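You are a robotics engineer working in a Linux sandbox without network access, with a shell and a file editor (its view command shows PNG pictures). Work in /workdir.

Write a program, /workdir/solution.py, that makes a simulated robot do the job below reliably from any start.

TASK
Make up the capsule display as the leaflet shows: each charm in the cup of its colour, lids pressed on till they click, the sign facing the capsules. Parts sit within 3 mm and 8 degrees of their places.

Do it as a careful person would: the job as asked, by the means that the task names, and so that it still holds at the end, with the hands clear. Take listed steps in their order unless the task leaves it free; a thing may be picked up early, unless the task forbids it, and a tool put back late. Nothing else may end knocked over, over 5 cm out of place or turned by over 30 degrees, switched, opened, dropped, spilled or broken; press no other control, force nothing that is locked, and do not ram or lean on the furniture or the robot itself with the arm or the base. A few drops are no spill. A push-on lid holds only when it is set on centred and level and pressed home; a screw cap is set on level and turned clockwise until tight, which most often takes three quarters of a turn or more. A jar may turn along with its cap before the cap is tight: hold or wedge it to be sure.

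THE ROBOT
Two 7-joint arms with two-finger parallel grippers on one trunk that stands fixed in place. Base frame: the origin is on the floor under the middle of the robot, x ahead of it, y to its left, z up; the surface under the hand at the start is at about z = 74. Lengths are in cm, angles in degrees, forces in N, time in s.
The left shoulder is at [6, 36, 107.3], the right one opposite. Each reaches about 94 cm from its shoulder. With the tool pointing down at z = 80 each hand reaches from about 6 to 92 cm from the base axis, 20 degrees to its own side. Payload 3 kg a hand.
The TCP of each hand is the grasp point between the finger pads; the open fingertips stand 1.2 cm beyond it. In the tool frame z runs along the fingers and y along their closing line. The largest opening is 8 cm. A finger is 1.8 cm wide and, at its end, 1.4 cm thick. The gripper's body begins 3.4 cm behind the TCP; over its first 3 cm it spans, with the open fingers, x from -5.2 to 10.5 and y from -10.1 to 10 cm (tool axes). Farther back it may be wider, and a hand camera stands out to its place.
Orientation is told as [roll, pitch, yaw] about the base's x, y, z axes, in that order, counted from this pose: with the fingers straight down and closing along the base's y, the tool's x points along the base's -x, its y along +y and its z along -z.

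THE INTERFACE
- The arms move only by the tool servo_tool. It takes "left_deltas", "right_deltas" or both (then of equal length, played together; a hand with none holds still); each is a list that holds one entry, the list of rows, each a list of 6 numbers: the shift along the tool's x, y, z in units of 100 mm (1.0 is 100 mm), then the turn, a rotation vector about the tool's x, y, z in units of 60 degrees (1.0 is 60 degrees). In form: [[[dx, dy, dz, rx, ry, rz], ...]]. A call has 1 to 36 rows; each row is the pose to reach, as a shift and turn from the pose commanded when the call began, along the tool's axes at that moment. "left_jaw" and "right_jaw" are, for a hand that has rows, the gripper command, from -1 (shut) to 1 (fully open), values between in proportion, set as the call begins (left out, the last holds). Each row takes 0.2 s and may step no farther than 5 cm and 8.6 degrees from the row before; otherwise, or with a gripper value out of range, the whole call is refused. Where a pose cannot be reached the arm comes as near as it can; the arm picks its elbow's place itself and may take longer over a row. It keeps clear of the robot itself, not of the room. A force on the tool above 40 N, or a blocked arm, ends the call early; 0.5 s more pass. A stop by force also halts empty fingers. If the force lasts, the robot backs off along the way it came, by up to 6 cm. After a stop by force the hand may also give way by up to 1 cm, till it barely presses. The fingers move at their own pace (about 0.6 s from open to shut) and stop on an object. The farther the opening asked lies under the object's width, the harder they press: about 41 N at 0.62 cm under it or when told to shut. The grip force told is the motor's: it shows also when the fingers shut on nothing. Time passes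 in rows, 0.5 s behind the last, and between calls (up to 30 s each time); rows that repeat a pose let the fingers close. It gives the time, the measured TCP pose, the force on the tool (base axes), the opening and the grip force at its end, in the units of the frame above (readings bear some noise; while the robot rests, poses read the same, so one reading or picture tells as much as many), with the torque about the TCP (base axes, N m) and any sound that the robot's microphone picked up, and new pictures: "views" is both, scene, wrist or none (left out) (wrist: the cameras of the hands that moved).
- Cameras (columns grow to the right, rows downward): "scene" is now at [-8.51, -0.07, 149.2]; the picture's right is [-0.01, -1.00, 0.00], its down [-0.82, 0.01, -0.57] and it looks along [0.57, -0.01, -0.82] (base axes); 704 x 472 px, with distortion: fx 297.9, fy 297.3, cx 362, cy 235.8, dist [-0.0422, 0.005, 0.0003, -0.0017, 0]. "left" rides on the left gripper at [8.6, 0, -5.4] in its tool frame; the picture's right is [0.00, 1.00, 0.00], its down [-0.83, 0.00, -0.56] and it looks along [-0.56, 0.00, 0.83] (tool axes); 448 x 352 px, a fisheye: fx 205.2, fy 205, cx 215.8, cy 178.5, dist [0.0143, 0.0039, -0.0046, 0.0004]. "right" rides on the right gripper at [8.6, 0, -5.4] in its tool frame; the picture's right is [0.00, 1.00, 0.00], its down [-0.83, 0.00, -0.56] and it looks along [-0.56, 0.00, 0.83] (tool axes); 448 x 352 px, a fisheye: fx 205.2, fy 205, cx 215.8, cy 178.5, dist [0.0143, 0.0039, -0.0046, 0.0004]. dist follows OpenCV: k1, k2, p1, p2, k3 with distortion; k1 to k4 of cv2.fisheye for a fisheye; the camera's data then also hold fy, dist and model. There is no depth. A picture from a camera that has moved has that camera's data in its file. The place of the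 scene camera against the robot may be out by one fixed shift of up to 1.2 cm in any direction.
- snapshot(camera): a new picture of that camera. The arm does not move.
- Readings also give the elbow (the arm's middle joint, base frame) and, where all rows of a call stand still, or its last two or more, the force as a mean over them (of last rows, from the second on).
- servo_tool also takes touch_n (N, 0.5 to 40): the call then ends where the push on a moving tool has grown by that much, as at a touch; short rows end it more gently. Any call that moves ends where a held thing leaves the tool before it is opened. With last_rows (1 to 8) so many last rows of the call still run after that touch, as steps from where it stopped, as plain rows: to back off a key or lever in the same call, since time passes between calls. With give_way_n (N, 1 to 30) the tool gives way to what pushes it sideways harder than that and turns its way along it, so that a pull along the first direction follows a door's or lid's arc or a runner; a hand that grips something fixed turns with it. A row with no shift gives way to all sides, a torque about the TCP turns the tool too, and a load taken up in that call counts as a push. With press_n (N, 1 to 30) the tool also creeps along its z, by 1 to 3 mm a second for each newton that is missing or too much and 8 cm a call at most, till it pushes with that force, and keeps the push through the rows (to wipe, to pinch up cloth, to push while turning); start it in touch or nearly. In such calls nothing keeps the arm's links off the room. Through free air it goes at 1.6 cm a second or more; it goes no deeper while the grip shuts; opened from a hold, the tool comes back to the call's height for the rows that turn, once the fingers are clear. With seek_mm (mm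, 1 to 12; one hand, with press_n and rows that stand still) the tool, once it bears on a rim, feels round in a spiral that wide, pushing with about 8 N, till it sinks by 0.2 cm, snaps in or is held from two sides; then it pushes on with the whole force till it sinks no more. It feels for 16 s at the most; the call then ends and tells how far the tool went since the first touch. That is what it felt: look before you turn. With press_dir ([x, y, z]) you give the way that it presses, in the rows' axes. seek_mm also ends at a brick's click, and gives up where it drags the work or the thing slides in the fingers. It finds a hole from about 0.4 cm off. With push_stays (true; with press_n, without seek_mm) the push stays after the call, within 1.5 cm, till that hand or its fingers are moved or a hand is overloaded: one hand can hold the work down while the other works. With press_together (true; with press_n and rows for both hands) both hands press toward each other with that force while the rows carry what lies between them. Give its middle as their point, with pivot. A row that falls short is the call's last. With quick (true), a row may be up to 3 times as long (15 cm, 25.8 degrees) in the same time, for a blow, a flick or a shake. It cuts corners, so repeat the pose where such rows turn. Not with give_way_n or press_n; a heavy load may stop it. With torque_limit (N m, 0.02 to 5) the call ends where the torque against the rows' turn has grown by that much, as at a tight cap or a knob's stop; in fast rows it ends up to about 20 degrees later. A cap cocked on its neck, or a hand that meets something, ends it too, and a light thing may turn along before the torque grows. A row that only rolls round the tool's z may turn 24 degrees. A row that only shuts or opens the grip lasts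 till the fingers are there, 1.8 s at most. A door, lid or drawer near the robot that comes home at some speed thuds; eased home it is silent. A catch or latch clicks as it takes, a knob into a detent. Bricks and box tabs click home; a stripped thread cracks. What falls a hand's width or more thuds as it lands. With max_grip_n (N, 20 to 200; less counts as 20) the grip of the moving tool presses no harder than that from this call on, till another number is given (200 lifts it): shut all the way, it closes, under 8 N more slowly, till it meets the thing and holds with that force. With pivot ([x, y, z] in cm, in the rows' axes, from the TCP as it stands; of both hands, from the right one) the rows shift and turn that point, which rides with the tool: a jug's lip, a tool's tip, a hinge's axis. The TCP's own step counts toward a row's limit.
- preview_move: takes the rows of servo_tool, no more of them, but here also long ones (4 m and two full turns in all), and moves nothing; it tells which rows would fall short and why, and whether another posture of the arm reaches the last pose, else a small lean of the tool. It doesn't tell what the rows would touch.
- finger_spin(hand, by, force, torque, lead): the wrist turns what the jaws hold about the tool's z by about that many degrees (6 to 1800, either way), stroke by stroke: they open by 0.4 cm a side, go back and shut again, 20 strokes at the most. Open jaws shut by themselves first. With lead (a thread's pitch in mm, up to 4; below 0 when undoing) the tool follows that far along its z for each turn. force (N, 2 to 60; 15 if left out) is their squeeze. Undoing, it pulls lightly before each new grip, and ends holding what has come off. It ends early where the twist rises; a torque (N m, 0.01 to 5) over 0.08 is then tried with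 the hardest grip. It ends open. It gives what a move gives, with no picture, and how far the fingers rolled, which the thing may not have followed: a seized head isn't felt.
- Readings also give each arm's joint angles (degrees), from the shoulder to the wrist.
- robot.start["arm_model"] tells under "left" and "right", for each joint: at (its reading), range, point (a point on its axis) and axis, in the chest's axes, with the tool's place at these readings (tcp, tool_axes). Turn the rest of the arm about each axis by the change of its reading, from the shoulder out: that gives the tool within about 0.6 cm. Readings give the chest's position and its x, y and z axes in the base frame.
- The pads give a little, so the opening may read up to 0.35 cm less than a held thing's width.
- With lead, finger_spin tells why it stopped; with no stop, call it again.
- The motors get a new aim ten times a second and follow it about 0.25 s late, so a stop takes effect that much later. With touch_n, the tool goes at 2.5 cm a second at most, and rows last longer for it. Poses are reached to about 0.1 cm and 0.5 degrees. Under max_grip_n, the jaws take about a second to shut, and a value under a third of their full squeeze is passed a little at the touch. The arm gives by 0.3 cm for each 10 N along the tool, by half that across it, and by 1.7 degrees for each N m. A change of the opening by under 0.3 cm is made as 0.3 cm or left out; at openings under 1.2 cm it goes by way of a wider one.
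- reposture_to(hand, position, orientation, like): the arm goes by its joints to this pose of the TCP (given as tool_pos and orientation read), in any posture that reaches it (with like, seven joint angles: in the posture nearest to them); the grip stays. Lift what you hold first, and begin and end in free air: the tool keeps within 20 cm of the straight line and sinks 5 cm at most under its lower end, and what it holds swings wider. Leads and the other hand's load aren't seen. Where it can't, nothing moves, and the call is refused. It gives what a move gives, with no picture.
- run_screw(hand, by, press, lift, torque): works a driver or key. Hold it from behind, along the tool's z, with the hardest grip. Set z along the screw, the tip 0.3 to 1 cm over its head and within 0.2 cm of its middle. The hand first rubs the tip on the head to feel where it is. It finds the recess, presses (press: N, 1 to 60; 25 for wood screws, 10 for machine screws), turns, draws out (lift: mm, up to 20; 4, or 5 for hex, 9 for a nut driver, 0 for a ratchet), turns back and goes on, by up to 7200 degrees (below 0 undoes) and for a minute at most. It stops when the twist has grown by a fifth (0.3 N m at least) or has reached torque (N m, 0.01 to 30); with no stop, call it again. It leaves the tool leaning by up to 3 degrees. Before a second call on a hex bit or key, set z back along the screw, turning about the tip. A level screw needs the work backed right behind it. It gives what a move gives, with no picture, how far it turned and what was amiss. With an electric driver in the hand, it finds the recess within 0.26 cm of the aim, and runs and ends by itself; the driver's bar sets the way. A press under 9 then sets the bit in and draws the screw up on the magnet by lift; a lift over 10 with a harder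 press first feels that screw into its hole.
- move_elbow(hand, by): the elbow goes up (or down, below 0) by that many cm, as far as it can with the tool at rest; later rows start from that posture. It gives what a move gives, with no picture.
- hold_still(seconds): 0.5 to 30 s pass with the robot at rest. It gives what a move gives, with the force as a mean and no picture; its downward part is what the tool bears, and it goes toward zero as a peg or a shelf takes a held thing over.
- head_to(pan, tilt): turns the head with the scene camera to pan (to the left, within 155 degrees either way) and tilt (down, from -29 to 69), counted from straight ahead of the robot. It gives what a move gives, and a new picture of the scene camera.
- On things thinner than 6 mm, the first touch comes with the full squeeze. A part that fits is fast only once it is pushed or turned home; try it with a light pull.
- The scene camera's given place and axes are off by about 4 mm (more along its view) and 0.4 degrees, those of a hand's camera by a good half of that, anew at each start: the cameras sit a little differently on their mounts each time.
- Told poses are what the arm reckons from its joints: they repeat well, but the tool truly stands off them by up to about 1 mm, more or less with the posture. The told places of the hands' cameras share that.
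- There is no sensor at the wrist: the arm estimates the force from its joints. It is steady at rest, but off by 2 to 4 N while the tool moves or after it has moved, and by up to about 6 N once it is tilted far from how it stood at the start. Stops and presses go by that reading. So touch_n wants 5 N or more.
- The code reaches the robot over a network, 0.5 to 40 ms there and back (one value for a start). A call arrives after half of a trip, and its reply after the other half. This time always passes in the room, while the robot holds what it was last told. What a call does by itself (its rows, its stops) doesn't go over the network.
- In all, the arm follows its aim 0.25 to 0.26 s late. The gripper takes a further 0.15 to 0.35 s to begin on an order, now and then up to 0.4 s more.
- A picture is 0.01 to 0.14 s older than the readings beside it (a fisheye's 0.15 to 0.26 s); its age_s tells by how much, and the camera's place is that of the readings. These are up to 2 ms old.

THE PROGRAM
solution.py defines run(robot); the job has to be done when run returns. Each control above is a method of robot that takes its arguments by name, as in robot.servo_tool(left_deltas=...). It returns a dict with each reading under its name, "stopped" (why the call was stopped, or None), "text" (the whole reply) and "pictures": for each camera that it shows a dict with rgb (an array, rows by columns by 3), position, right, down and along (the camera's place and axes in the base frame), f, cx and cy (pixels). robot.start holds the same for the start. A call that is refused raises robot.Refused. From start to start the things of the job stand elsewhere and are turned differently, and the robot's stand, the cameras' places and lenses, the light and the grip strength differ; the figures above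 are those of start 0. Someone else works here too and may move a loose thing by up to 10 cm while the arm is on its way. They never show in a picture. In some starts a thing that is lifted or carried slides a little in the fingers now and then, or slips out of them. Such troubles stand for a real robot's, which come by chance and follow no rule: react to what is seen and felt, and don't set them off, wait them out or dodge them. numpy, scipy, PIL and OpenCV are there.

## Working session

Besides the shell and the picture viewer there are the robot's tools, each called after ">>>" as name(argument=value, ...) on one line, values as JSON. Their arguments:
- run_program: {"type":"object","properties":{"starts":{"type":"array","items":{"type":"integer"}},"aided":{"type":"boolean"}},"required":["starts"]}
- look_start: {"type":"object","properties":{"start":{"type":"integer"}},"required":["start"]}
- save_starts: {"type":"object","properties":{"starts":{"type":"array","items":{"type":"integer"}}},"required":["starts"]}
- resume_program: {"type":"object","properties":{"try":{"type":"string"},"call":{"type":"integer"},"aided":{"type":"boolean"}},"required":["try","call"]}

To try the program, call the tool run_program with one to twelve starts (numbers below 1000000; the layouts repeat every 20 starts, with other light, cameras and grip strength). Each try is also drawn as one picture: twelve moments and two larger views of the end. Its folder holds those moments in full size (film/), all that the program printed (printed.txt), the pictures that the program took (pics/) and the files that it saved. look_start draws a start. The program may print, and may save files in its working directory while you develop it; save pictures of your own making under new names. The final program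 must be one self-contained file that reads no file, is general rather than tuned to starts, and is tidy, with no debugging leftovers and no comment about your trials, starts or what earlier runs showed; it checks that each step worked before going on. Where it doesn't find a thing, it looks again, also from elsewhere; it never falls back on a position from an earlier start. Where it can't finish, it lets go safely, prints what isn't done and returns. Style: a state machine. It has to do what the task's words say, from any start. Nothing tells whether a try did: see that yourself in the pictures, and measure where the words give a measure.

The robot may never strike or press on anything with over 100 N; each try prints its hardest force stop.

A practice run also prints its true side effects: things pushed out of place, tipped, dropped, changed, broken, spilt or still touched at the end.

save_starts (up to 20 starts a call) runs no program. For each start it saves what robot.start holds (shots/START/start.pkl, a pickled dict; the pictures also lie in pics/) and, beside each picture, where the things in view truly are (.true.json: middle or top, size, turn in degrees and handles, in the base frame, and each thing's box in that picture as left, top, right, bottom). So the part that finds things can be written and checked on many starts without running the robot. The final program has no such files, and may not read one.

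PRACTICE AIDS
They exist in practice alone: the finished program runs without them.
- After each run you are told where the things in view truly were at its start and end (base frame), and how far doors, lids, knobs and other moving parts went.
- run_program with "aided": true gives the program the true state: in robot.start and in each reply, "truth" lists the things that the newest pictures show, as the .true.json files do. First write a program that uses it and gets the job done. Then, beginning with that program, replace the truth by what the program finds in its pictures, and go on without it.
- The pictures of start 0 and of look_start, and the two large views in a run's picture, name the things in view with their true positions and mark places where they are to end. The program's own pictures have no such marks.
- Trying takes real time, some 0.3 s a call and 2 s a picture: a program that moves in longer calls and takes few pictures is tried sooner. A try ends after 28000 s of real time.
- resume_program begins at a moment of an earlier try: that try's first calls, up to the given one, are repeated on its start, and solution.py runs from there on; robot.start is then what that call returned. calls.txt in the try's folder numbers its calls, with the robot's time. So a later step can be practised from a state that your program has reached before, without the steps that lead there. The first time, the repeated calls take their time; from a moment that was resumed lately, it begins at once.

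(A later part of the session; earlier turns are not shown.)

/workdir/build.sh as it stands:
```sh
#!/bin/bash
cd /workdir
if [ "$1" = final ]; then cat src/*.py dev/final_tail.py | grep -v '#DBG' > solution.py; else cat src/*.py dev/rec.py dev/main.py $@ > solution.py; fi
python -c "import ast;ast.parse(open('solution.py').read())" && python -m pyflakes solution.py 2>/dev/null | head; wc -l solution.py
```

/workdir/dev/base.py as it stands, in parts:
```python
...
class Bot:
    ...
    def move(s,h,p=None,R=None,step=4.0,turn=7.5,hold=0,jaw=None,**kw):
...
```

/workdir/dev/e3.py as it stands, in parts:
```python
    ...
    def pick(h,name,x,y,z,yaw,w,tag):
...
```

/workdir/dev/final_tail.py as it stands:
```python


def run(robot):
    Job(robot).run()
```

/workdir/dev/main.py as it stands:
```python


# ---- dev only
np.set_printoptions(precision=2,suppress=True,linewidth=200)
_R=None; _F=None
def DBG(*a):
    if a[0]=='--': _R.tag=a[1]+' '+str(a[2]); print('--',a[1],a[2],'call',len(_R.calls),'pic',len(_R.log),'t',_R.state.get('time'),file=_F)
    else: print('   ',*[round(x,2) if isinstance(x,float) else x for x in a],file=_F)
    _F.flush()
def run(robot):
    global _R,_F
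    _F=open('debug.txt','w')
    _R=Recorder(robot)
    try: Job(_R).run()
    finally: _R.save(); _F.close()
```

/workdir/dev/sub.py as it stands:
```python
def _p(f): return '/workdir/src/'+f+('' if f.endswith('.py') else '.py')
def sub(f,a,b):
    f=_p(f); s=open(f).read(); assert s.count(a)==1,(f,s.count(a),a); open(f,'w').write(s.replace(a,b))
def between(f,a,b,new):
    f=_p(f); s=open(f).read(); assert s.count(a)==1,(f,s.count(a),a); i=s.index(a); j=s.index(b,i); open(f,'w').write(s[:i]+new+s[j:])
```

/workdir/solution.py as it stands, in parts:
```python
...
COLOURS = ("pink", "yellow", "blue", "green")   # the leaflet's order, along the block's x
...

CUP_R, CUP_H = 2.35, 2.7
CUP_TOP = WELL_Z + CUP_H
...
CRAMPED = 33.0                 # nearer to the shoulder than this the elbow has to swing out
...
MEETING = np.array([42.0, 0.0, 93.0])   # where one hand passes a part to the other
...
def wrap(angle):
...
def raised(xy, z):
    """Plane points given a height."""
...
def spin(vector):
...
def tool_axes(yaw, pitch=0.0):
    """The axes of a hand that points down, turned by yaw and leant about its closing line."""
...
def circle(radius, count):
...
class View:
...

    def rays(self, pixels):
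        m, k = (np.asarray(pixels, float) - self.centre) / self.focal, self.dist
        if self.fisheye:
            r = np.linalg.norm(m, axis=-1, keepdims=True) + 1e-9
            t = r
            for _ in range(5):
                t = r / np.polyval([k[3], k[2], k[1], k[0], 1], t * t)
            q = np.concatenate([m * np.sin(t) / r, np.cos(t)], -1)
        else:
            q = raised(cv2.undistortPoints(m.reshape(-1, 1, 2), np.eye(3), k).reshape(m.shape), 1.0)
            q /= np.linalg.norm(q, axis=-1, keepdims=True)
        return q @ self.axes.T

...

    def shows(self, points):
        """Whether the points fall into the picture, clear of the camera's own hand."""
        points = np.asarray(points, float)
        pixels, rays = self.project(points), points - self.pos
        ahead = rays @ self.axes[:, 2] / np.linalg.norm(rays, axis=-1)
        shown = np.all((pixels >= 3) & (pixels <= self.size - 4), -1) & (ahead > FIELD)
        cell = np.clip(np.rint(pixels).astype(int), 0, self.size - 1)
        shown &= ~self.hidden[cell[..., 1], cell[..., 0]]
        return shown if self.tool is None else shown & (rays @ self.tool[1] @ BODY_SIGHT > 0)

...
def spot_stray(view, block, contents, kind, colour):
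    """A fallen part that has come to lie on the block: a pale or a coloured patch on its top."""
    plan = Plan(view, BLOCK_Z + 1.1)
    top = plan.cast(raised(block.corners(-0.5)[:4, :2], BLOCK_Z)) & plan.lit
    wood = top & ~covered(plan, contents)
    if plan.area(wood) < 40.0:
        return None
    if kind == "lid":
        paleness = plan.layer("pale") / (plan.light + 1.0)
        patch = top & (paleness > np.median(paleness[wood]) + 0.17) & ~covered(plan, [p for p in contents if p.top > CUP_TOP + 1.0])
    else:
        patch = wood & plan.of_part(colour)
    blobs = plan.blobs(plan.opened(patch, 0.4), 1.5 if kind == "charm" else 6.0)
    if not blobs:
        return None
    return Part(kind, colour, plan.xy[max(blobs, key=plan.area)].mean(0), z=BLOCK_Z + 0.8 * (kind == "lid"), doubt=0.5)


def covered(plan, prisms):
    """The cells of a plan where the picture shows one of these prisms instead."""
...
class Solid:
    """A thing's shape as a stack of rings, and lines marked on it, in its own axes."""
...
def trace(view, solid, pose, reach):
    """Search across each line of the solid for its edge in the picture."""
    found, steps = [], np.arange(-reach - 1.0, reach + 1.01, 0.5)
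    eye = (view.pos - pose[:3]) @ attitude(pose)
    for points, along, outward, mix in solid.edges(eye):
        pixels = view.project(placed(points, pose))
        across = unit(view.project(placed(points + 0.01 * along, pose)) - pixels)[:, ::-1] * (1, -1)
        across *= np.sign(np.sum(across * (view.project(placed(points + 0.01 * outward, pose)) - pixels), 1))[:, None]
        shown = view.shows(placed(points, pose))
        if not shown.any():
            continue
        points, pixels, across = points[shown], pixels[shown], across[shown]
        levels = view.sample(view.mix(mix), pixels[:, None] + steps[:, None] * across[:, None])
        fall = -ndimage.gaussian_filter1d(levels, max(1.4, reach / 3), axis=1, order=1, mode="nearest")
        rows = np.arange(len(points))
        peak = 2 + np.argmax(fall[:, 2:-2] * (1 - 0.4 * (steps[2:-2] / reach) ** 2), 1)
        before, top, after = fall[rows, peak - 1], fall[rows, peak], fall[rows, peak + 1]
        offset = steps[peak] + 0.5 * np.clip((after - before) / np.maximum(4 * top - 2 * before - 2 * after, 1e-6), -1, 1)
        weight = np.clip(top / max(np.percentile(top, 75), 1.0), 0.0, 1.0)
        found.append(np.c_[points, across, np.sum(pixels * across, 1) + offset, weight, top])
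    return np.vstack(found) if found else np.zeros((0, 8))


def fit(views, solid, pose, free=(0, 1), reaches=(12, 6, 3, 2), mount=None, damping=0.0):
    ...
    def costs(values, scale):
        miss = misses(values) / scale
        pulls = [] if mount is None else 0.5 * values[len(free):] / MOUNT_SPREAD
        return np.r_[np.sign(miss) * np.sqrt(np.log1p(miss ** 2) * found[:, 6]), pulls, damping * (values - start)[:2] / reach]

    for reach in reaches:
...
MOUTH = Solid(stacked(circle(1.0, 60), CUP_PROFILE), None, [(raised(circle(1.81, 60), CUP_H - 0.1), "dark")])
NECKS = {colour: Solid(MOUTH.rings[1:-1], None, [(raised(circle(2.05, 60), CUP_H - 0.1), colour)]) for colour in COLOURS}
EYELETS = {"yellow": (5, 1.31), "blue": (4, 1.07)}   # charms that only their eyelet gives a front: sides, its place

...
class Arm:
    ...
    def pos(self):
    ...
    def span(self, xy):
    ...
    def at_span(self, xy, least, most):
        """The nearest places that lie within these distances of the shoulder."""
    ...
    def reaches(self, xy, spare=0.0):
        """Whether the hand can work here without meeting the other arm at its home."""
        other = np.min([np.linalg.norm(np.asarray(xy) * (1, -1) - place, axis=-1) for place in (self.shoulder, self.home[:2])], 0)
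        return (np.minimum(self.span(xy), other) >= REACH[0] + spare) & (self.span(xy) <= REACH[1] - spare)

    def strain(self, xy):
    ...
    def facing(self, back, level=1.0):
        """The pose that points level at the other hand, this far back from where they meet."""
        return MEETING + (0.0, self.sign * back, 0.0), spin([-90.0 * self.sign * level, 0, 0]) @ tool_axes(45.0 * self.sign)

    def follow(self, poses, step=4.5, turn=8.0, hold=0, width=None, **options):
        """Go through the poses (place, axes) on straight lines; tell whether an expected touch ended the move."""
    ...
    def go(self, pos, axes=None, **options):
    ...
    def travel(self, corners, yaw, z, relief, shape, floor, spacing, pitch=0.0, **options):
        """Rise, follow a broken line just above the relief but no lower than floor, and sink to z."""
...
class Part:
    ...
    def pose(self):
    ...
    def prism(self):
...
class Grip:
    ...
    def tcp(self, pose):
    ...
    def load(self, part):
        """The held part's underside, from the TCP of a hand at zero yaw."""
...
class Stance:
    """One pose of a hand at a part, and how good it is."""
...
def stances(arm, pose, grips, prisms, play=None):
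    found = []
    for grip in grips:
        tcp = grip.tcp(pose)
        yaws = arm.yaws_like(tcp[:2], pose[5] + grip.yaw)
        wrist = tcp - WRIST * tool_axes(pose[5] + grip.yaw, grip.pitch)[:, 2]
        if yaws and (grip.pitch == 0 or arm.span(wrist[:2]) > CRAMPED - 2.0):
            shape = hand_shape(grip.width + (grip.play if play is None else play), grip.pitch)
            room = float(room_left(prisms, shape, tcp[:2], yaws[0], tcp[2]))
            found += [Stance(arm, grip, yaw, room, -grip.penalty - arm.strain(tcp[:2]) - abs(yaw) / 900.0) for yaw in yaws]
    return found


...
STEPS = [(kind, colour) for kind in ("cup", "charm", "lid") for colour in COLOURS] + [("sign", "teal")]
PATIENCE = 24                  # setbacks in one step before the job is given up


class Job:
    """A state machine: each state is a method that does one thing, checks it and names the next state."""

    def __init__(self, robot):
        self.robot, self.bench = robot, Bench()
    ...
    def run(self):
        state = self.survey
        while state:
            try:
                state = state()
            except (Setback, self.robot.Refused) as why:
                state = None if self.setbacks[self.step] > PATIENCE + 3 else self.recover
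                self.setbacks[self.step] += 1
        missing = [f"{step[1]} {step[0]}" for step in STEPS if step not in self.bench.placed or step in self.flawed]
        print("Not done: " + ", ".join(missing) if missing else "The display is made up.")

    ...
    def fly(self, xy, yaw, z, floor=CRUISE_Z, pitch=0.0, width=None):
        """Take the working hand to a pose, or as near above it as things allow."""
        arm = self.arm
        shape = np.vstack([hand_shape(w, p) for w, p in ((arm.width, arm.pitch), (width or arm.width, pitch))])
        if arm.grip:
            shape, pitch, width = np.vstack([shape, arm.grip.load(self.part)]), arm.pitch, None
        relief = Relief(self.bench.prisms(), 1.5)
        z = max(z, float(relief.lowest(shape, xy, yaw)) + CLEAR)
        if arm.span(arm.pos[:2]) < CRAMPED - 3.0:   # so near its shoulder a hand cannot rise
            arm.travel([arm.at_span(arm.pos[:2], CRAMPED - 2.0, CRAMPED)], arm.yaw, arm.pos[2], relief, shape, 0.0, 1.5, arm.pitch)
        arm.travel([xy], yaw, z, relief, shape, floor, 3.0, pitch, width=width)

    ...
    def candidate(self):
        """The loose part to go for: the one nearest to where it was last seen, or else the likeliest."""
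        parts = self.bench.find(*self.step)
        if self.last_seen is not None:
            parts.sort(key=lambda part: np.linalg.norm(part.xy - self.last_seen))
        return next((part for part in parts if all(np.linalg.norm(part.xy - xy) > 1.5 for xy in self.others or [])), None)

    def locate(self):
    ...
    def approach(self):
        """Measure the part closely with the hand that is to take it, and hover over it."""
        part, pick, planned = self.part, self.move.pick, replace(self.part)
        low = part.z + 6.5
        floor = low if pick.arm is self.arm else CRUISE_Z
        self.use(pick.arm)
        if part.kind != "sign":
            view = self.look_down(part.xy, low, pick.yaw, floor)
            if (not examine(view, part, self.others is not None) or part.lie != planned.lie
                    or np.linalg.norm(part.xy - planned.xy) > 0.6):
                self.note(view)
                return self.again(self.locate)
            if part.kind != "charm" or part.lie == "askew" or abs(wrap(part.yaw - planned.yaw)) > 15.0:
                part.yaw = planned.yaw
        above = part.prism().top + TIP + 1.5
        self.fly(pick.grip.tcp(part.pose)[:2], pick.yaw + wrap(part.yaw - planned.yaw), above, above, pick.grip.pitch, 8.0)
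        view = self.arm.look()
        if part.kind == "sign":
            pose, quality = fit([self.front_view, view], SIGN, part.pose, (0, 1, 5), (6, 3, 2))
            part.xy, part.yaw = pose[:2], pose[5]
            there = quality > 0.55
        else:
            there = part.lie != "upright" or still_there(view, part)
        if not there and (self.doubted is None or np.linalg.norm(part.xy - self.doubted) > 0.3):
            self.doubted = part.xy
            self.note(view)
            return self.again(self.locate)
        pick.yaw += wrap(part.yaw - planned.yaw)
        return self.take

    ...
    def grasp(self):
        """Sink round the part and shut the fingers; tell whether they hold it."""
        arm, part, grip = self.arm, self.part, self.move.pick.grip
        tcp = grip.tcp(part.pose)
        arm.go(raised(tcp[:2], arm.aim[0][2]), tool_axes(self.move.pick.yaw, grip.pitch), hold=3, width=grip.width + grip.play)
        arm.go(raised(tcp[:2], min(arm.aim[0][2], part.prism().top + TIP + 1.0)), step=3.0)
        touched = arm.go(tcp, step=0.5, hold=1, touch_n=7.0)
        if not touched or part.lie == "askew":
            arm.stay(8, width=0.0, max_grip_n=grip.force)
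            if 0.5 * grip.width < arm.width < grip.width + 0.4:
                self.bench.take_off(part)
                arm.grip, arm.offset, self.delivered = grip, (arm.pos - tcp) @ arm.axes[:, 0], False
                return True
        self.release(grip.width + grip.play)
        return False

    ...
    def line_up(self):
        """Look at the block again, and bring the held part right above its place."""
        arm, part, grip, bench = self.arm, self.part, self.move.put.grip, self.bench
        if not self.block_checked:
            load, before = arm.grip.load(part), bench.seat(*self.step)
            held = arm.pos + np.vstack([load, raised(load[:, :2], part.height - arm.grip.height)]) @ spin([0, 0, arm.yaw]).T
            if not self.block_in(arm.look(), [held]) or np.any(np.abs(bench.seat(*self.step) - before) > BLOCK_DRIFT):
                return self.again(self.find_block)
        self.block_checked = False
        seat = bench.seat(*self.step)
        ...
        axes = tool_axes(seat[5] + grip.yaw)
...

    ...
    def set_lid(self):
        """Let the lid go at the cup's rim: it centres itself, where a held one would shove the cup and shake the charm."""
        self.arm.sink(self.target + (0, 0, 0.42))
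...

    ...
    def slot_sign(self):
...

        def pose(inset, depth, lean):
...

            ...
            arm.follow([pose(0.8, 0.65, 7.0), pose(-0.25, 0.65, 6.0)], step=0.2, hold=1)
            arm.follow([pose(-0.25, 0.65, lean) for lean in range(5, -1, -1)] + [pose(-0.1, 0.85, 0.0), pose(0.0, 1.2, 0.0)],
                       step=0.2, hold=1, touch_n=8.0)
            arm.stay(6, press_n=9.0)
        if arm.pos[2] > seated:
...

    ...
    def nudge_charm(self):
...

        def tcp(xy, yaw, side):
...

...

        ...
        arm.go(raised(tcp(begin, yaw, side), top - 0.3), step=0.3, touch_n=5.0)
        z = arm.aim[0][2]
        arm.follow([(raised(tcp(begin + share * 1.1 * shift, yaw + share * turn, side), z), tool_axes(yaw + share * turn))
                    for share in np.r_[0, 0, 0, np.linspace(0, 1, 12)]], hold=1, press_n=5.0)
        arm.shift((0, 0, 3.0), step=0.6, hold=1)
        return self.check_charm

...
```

```bash
cd /workdir; cat > dev/ed.py <<'EOF'
from sub import *
sub('a_head','CUP_R, CUP_H = 2.35, 2.7','CUP_H = 2.7')
between('c_view','    def rays(self, pixels):','    def shows(self','')
sub('d1_plan','''        patch = top & (paleness > np.median(paleness[wood]) + 0.17) & ~covered(plan, [p for p in contents if p.top > CUP_TOP + 1.0])
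''','''        lidded = [prism for prism in contents if prism.top > CUP_TOP + 1.0]
        patch = top & (paleness > np.median(paleness[wood]) + 0.17) & ~covered(plan, lidded)
''')
sub('d2_fit','''        offset = steps[peak] + 0.5 * np.clip((after - before) / np.maximum(4 * top - 2 * before - 2 * after, 1e-6), -1, 1)
''','''        bend = np.maximum(4 * top - 2 * before - 2 * after, 1e-6)
        offset = steps[peak] + 0.5 * np.clip((after - before) / bend, -1, 1)
''')
sub('d2_fit','''        return np.r_[np.sign(miss) * np.sqrt(np.log1p(miss ** 2) * found[:, 6]), pulls, damping * (values - start)[:2] / reach]
''','''        drift = damping * (values - start)[:2] / reach
        return np.r_[np.sign(miss) * np.sqrt(np.log1p(miss ** 2) * found[:, 6]), pulls, drift]
''')
sub('d3_shapes','''NECKS = {colour: Solid(MOUTH.rings[1:-1], None, [(raised(circle(2.05, 60), CUP_H - 0.1), colour)]) for colour in COLOURS}''',
'''NECKS = {colour: Solid(MOUTH.rings[1:-1], None, [(raised(circle(2.05, 60), CUP_H - 0.1), colour)])
         for colour in COLOURS}''')
sub('f_arm','''        other = np.min([np.linalg.norm(np.asarray(xy) * (1, -1) - place, axis=-1) for place in (self.shoulder, self.home[:2])], 0)
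''','''        mirrored = np.asarray(xy) * (1, -1)
        other = np.minimum(self.span(mirrored), np.linalg.norm(mirrored - self.home[:2], axis=-1))
''')
sub('f_arm','''        return MEETING + (0.0, self.sign * back, 0.0), spin([-90.0 * self.sign * level, 0, 0]) @ tool_axes(45.0 * self.sign)
''','''        axes = spin([-90.0 * self.sign * level, 0, 0]) @ tool_axes(45.0 * self.sign)
        return MEETING + (0.0, self.sign * back, 0.0), axes
''')
sub('h_grips','''            found += [Stance(arm, grip, yaw, room, -grip.penalty - arm.strain(tcp[:2]) - abs(yaw) / 900.0) for yaw in yaws]
''','''            merit = -grip.penalty - arm.strain(tcp[:2])
            found += [Stance(arm, grip, yaw, room, merit - abs(yaw) / 900.0) for yaw in yaws]
''')
sub('i_job','''            arm.travel([arm.at_span(arm.pos[:2], CRAMPED - 2.0, CRAMPED)], arm.yaw, arm.pos[2], relief, shape, 0.0, 1.5, arm.pitch)
''','''            outward = arm.at_span(arm.pos[:2], CRAMPED - 2.0, CRAMPED)
            arm.travel([outward], arm.yaw, arm.pos[2], relief, shape, 0.0, 1.5, arm.pitch)
''')
sub('i_job','''        return next((part for part in parts if all(np.linalg.norm(part.xy - xy) > 1.5 for xy in self.others or [])), None)
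''','''        others = self.others or []
        return next((part for part in parts if all(np.linalg.norm(part.xy - xy) > 1.5 for xy in others)), None)
''')
sub('i_job','''        self.fly(pick.grip.tcp(part.pose)[:2], pick.yaw + wrap(part.yaw - planned.yaw), above, above, pick.grip.pitch, 8.0)
''','''        yaw = pick.yaw + wrap(part.yaw - planned.yaw)
        self.fly(pick.grip.tcp(part.pose)[:2], yaw, above, above, pick.grip.pitch, 8.0)
''')
sub('i_job','''        tcp = grip.tcp(part.pose)
        arm.go(raised(tcp[:2], arm.aim[0][2]), tool_axes(self.move.pick.yaw, grip.pitch), hold=3, width=grip.width + grip.play)
''','''        tcp, axes = grip.tcp(part.pose), tool_axes(self.move.pick.yaw, grip.pitch)
        arm.go(raised(tcp[:2], arm.aim[0][2]), axes, hold=3, width=grip.width + grip.play)
''')
sub('i_job','''            held = arm.pos + np.vstack([load, raised(load[:, :2], part.height - arm.grip.height)]) @ spin([0, 0, arm.yaw]).T
''','''            load = np.vstack([load, raised(load[:, :2], part.height - arm.grip.height)])
            held = arm.pos + load @ spin([0, 0, arm.yaw]).T
''')
sub('i_job','''"""Let the lid go at the cup's rim: it centres itself, where a held one would shove the cup and shake the charm."""''','''"""Let the lid go at the cup's rim, to centre itself: a held one would shove the cup and shake the charm."""''')
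sub('i_job','''            arm.follow([pose(-0.25, 0.65, lean) for lean in range(5, -1, -1)] + [pose(-0.1, 0.85, 0.0), pose(0.0, 1.2, 0.0)],
                       step=0.2, hold=1, touch_n=8.0)
''','''            levelling = [pose(-0.25, 0.65, lean) for lean in range(5, -1, -1)]
            arm.follow(levelling + [pose(-0.1, 0.85, 0.0), pose(0.0, 1.2, 0.0)], step=0.2, hold=1, touch_n=8.0)
''')
sub('i_job','''        z = arm.aim[0][2]
        arm.follow([(raised(tcp(begin + share * 1.1 * shift, yaw + share * turn, side), z), tool_axes(yaw + share * turn))
                    for share in np.r_[0, 0, 0, np.linspace(0, 1, 12)]], hold=1, press_n=5.0)
''','''        shares = np.r_[0, 0, 0, np.linspace(0, 1, 12)]
        yaws = yaw + shares * turn
        places = raised(tcp(begin + 1.1 * np.outer(shares, shift), yaws, side), arm.aim[0][2])
        arm.follow(zip(places, map(tool_axes, yaws)), hold=1, press_n=5.0)
''')
sub('i_job','''            except (Setback, self.robot.Refused) as why:
                DBG('RAISED', why)  #DBG
''','''            except (Setback, self.robot.Refused, *UNREADABLE) as why:
                DBG('RAISED', why, __import__('traceback').format_exc() if isinstance(why, UNREADABLE) else '')  #DBG
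                print(f"Setback in {state.__name__} ({name(self.step)}): {str(why).split(';')[0]}")
''')
sub('i_job','''        missing = [f"{step[1]} {step[0]}" for step in STEPS''','''        missing = [name(step) for step in STEPS''')
sub('i_job','''before the job is given up
''','''before the job is given up
UNREADABLE = (ValueError, IndexError, cv2.error)   # what comes of a picture that leaves nothing to measure


def name(step):
    return "survey" if step is None else "sign" if step[0] == "sign" else f"{step[0]} of the {step[1]} capsule"
''')
EOF
cd dev && python ed.py; cd ..; ./build.sh final; python dev/lint.py; grep -n "name" solution.py | head -20
```

```text
1962 solution.py
unused globals []
View [] set(); Plan [] set(); Solid [] set(); Prism [] set(); Relief [] set(); Setback [] set(); Arm [] set(); Part [] set(); Bench [] set(); Grip [] set(); Stance [] set(); Move [] set(); Job [] set(); 
202:    def mix(self, name):
203:        return self.soft.min(-1) if name == "pale" else cv2.transform(self.soft, np.array([MIXES[name]]))
743:    def reading(self, name):
744:        return self.readings[f"{self.side}_{name}"]
1334:def name(step):
1339:    """A state machine: each state is a method that does one thing, checks it and names the next state."""
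1362:                print(f"Setback in {state.__name__} ({name(self.step)}): {str(why).split(';')[0]}")
1365:        missing = [name(step) for step in STEPS if step not in self.bench.placed or step in self.flawed]
```

```bash
cd /workdir; sed -i 's/def name(step)/def step_name(step)/; s/{name(self.step)}/{step_name(self.step)}/; s/\[name(step) for/[step_name(step) for/' src/i_job.py; ./build.sh final; python dev/lint.py; ls runs/030_start116 runs/030_start116/film; ls runs/030_start116/pics | tail -5
```

```text
1962 solution.py
unused globals []
View [] set(); Plan [] set(); Solid [] set(); Prism [] set(); Relief [] set(); Setback [] set(); Arm [] set(); Part [] set(); Bench [] set(); Grip [] set(); Stance [] set(); Move [] set(); Job [] set(); 
runs/030_start116:
calls.pkl
calls.txt
debug.txt
film
film.png
log.pkl
pics
printed.txt
solution.py

runs/030_start116/film:
00_0s.png
01_24s.png
02_81s.png
03_103s.png
04_152s.png
05_192s.png
06_273s.png
07_344s.png
08_478s.png
09_592s.png
10_779s.png
11_855s.png
470_right.png
478_right.json
478_right.png
481_right.json
481_right.png
```

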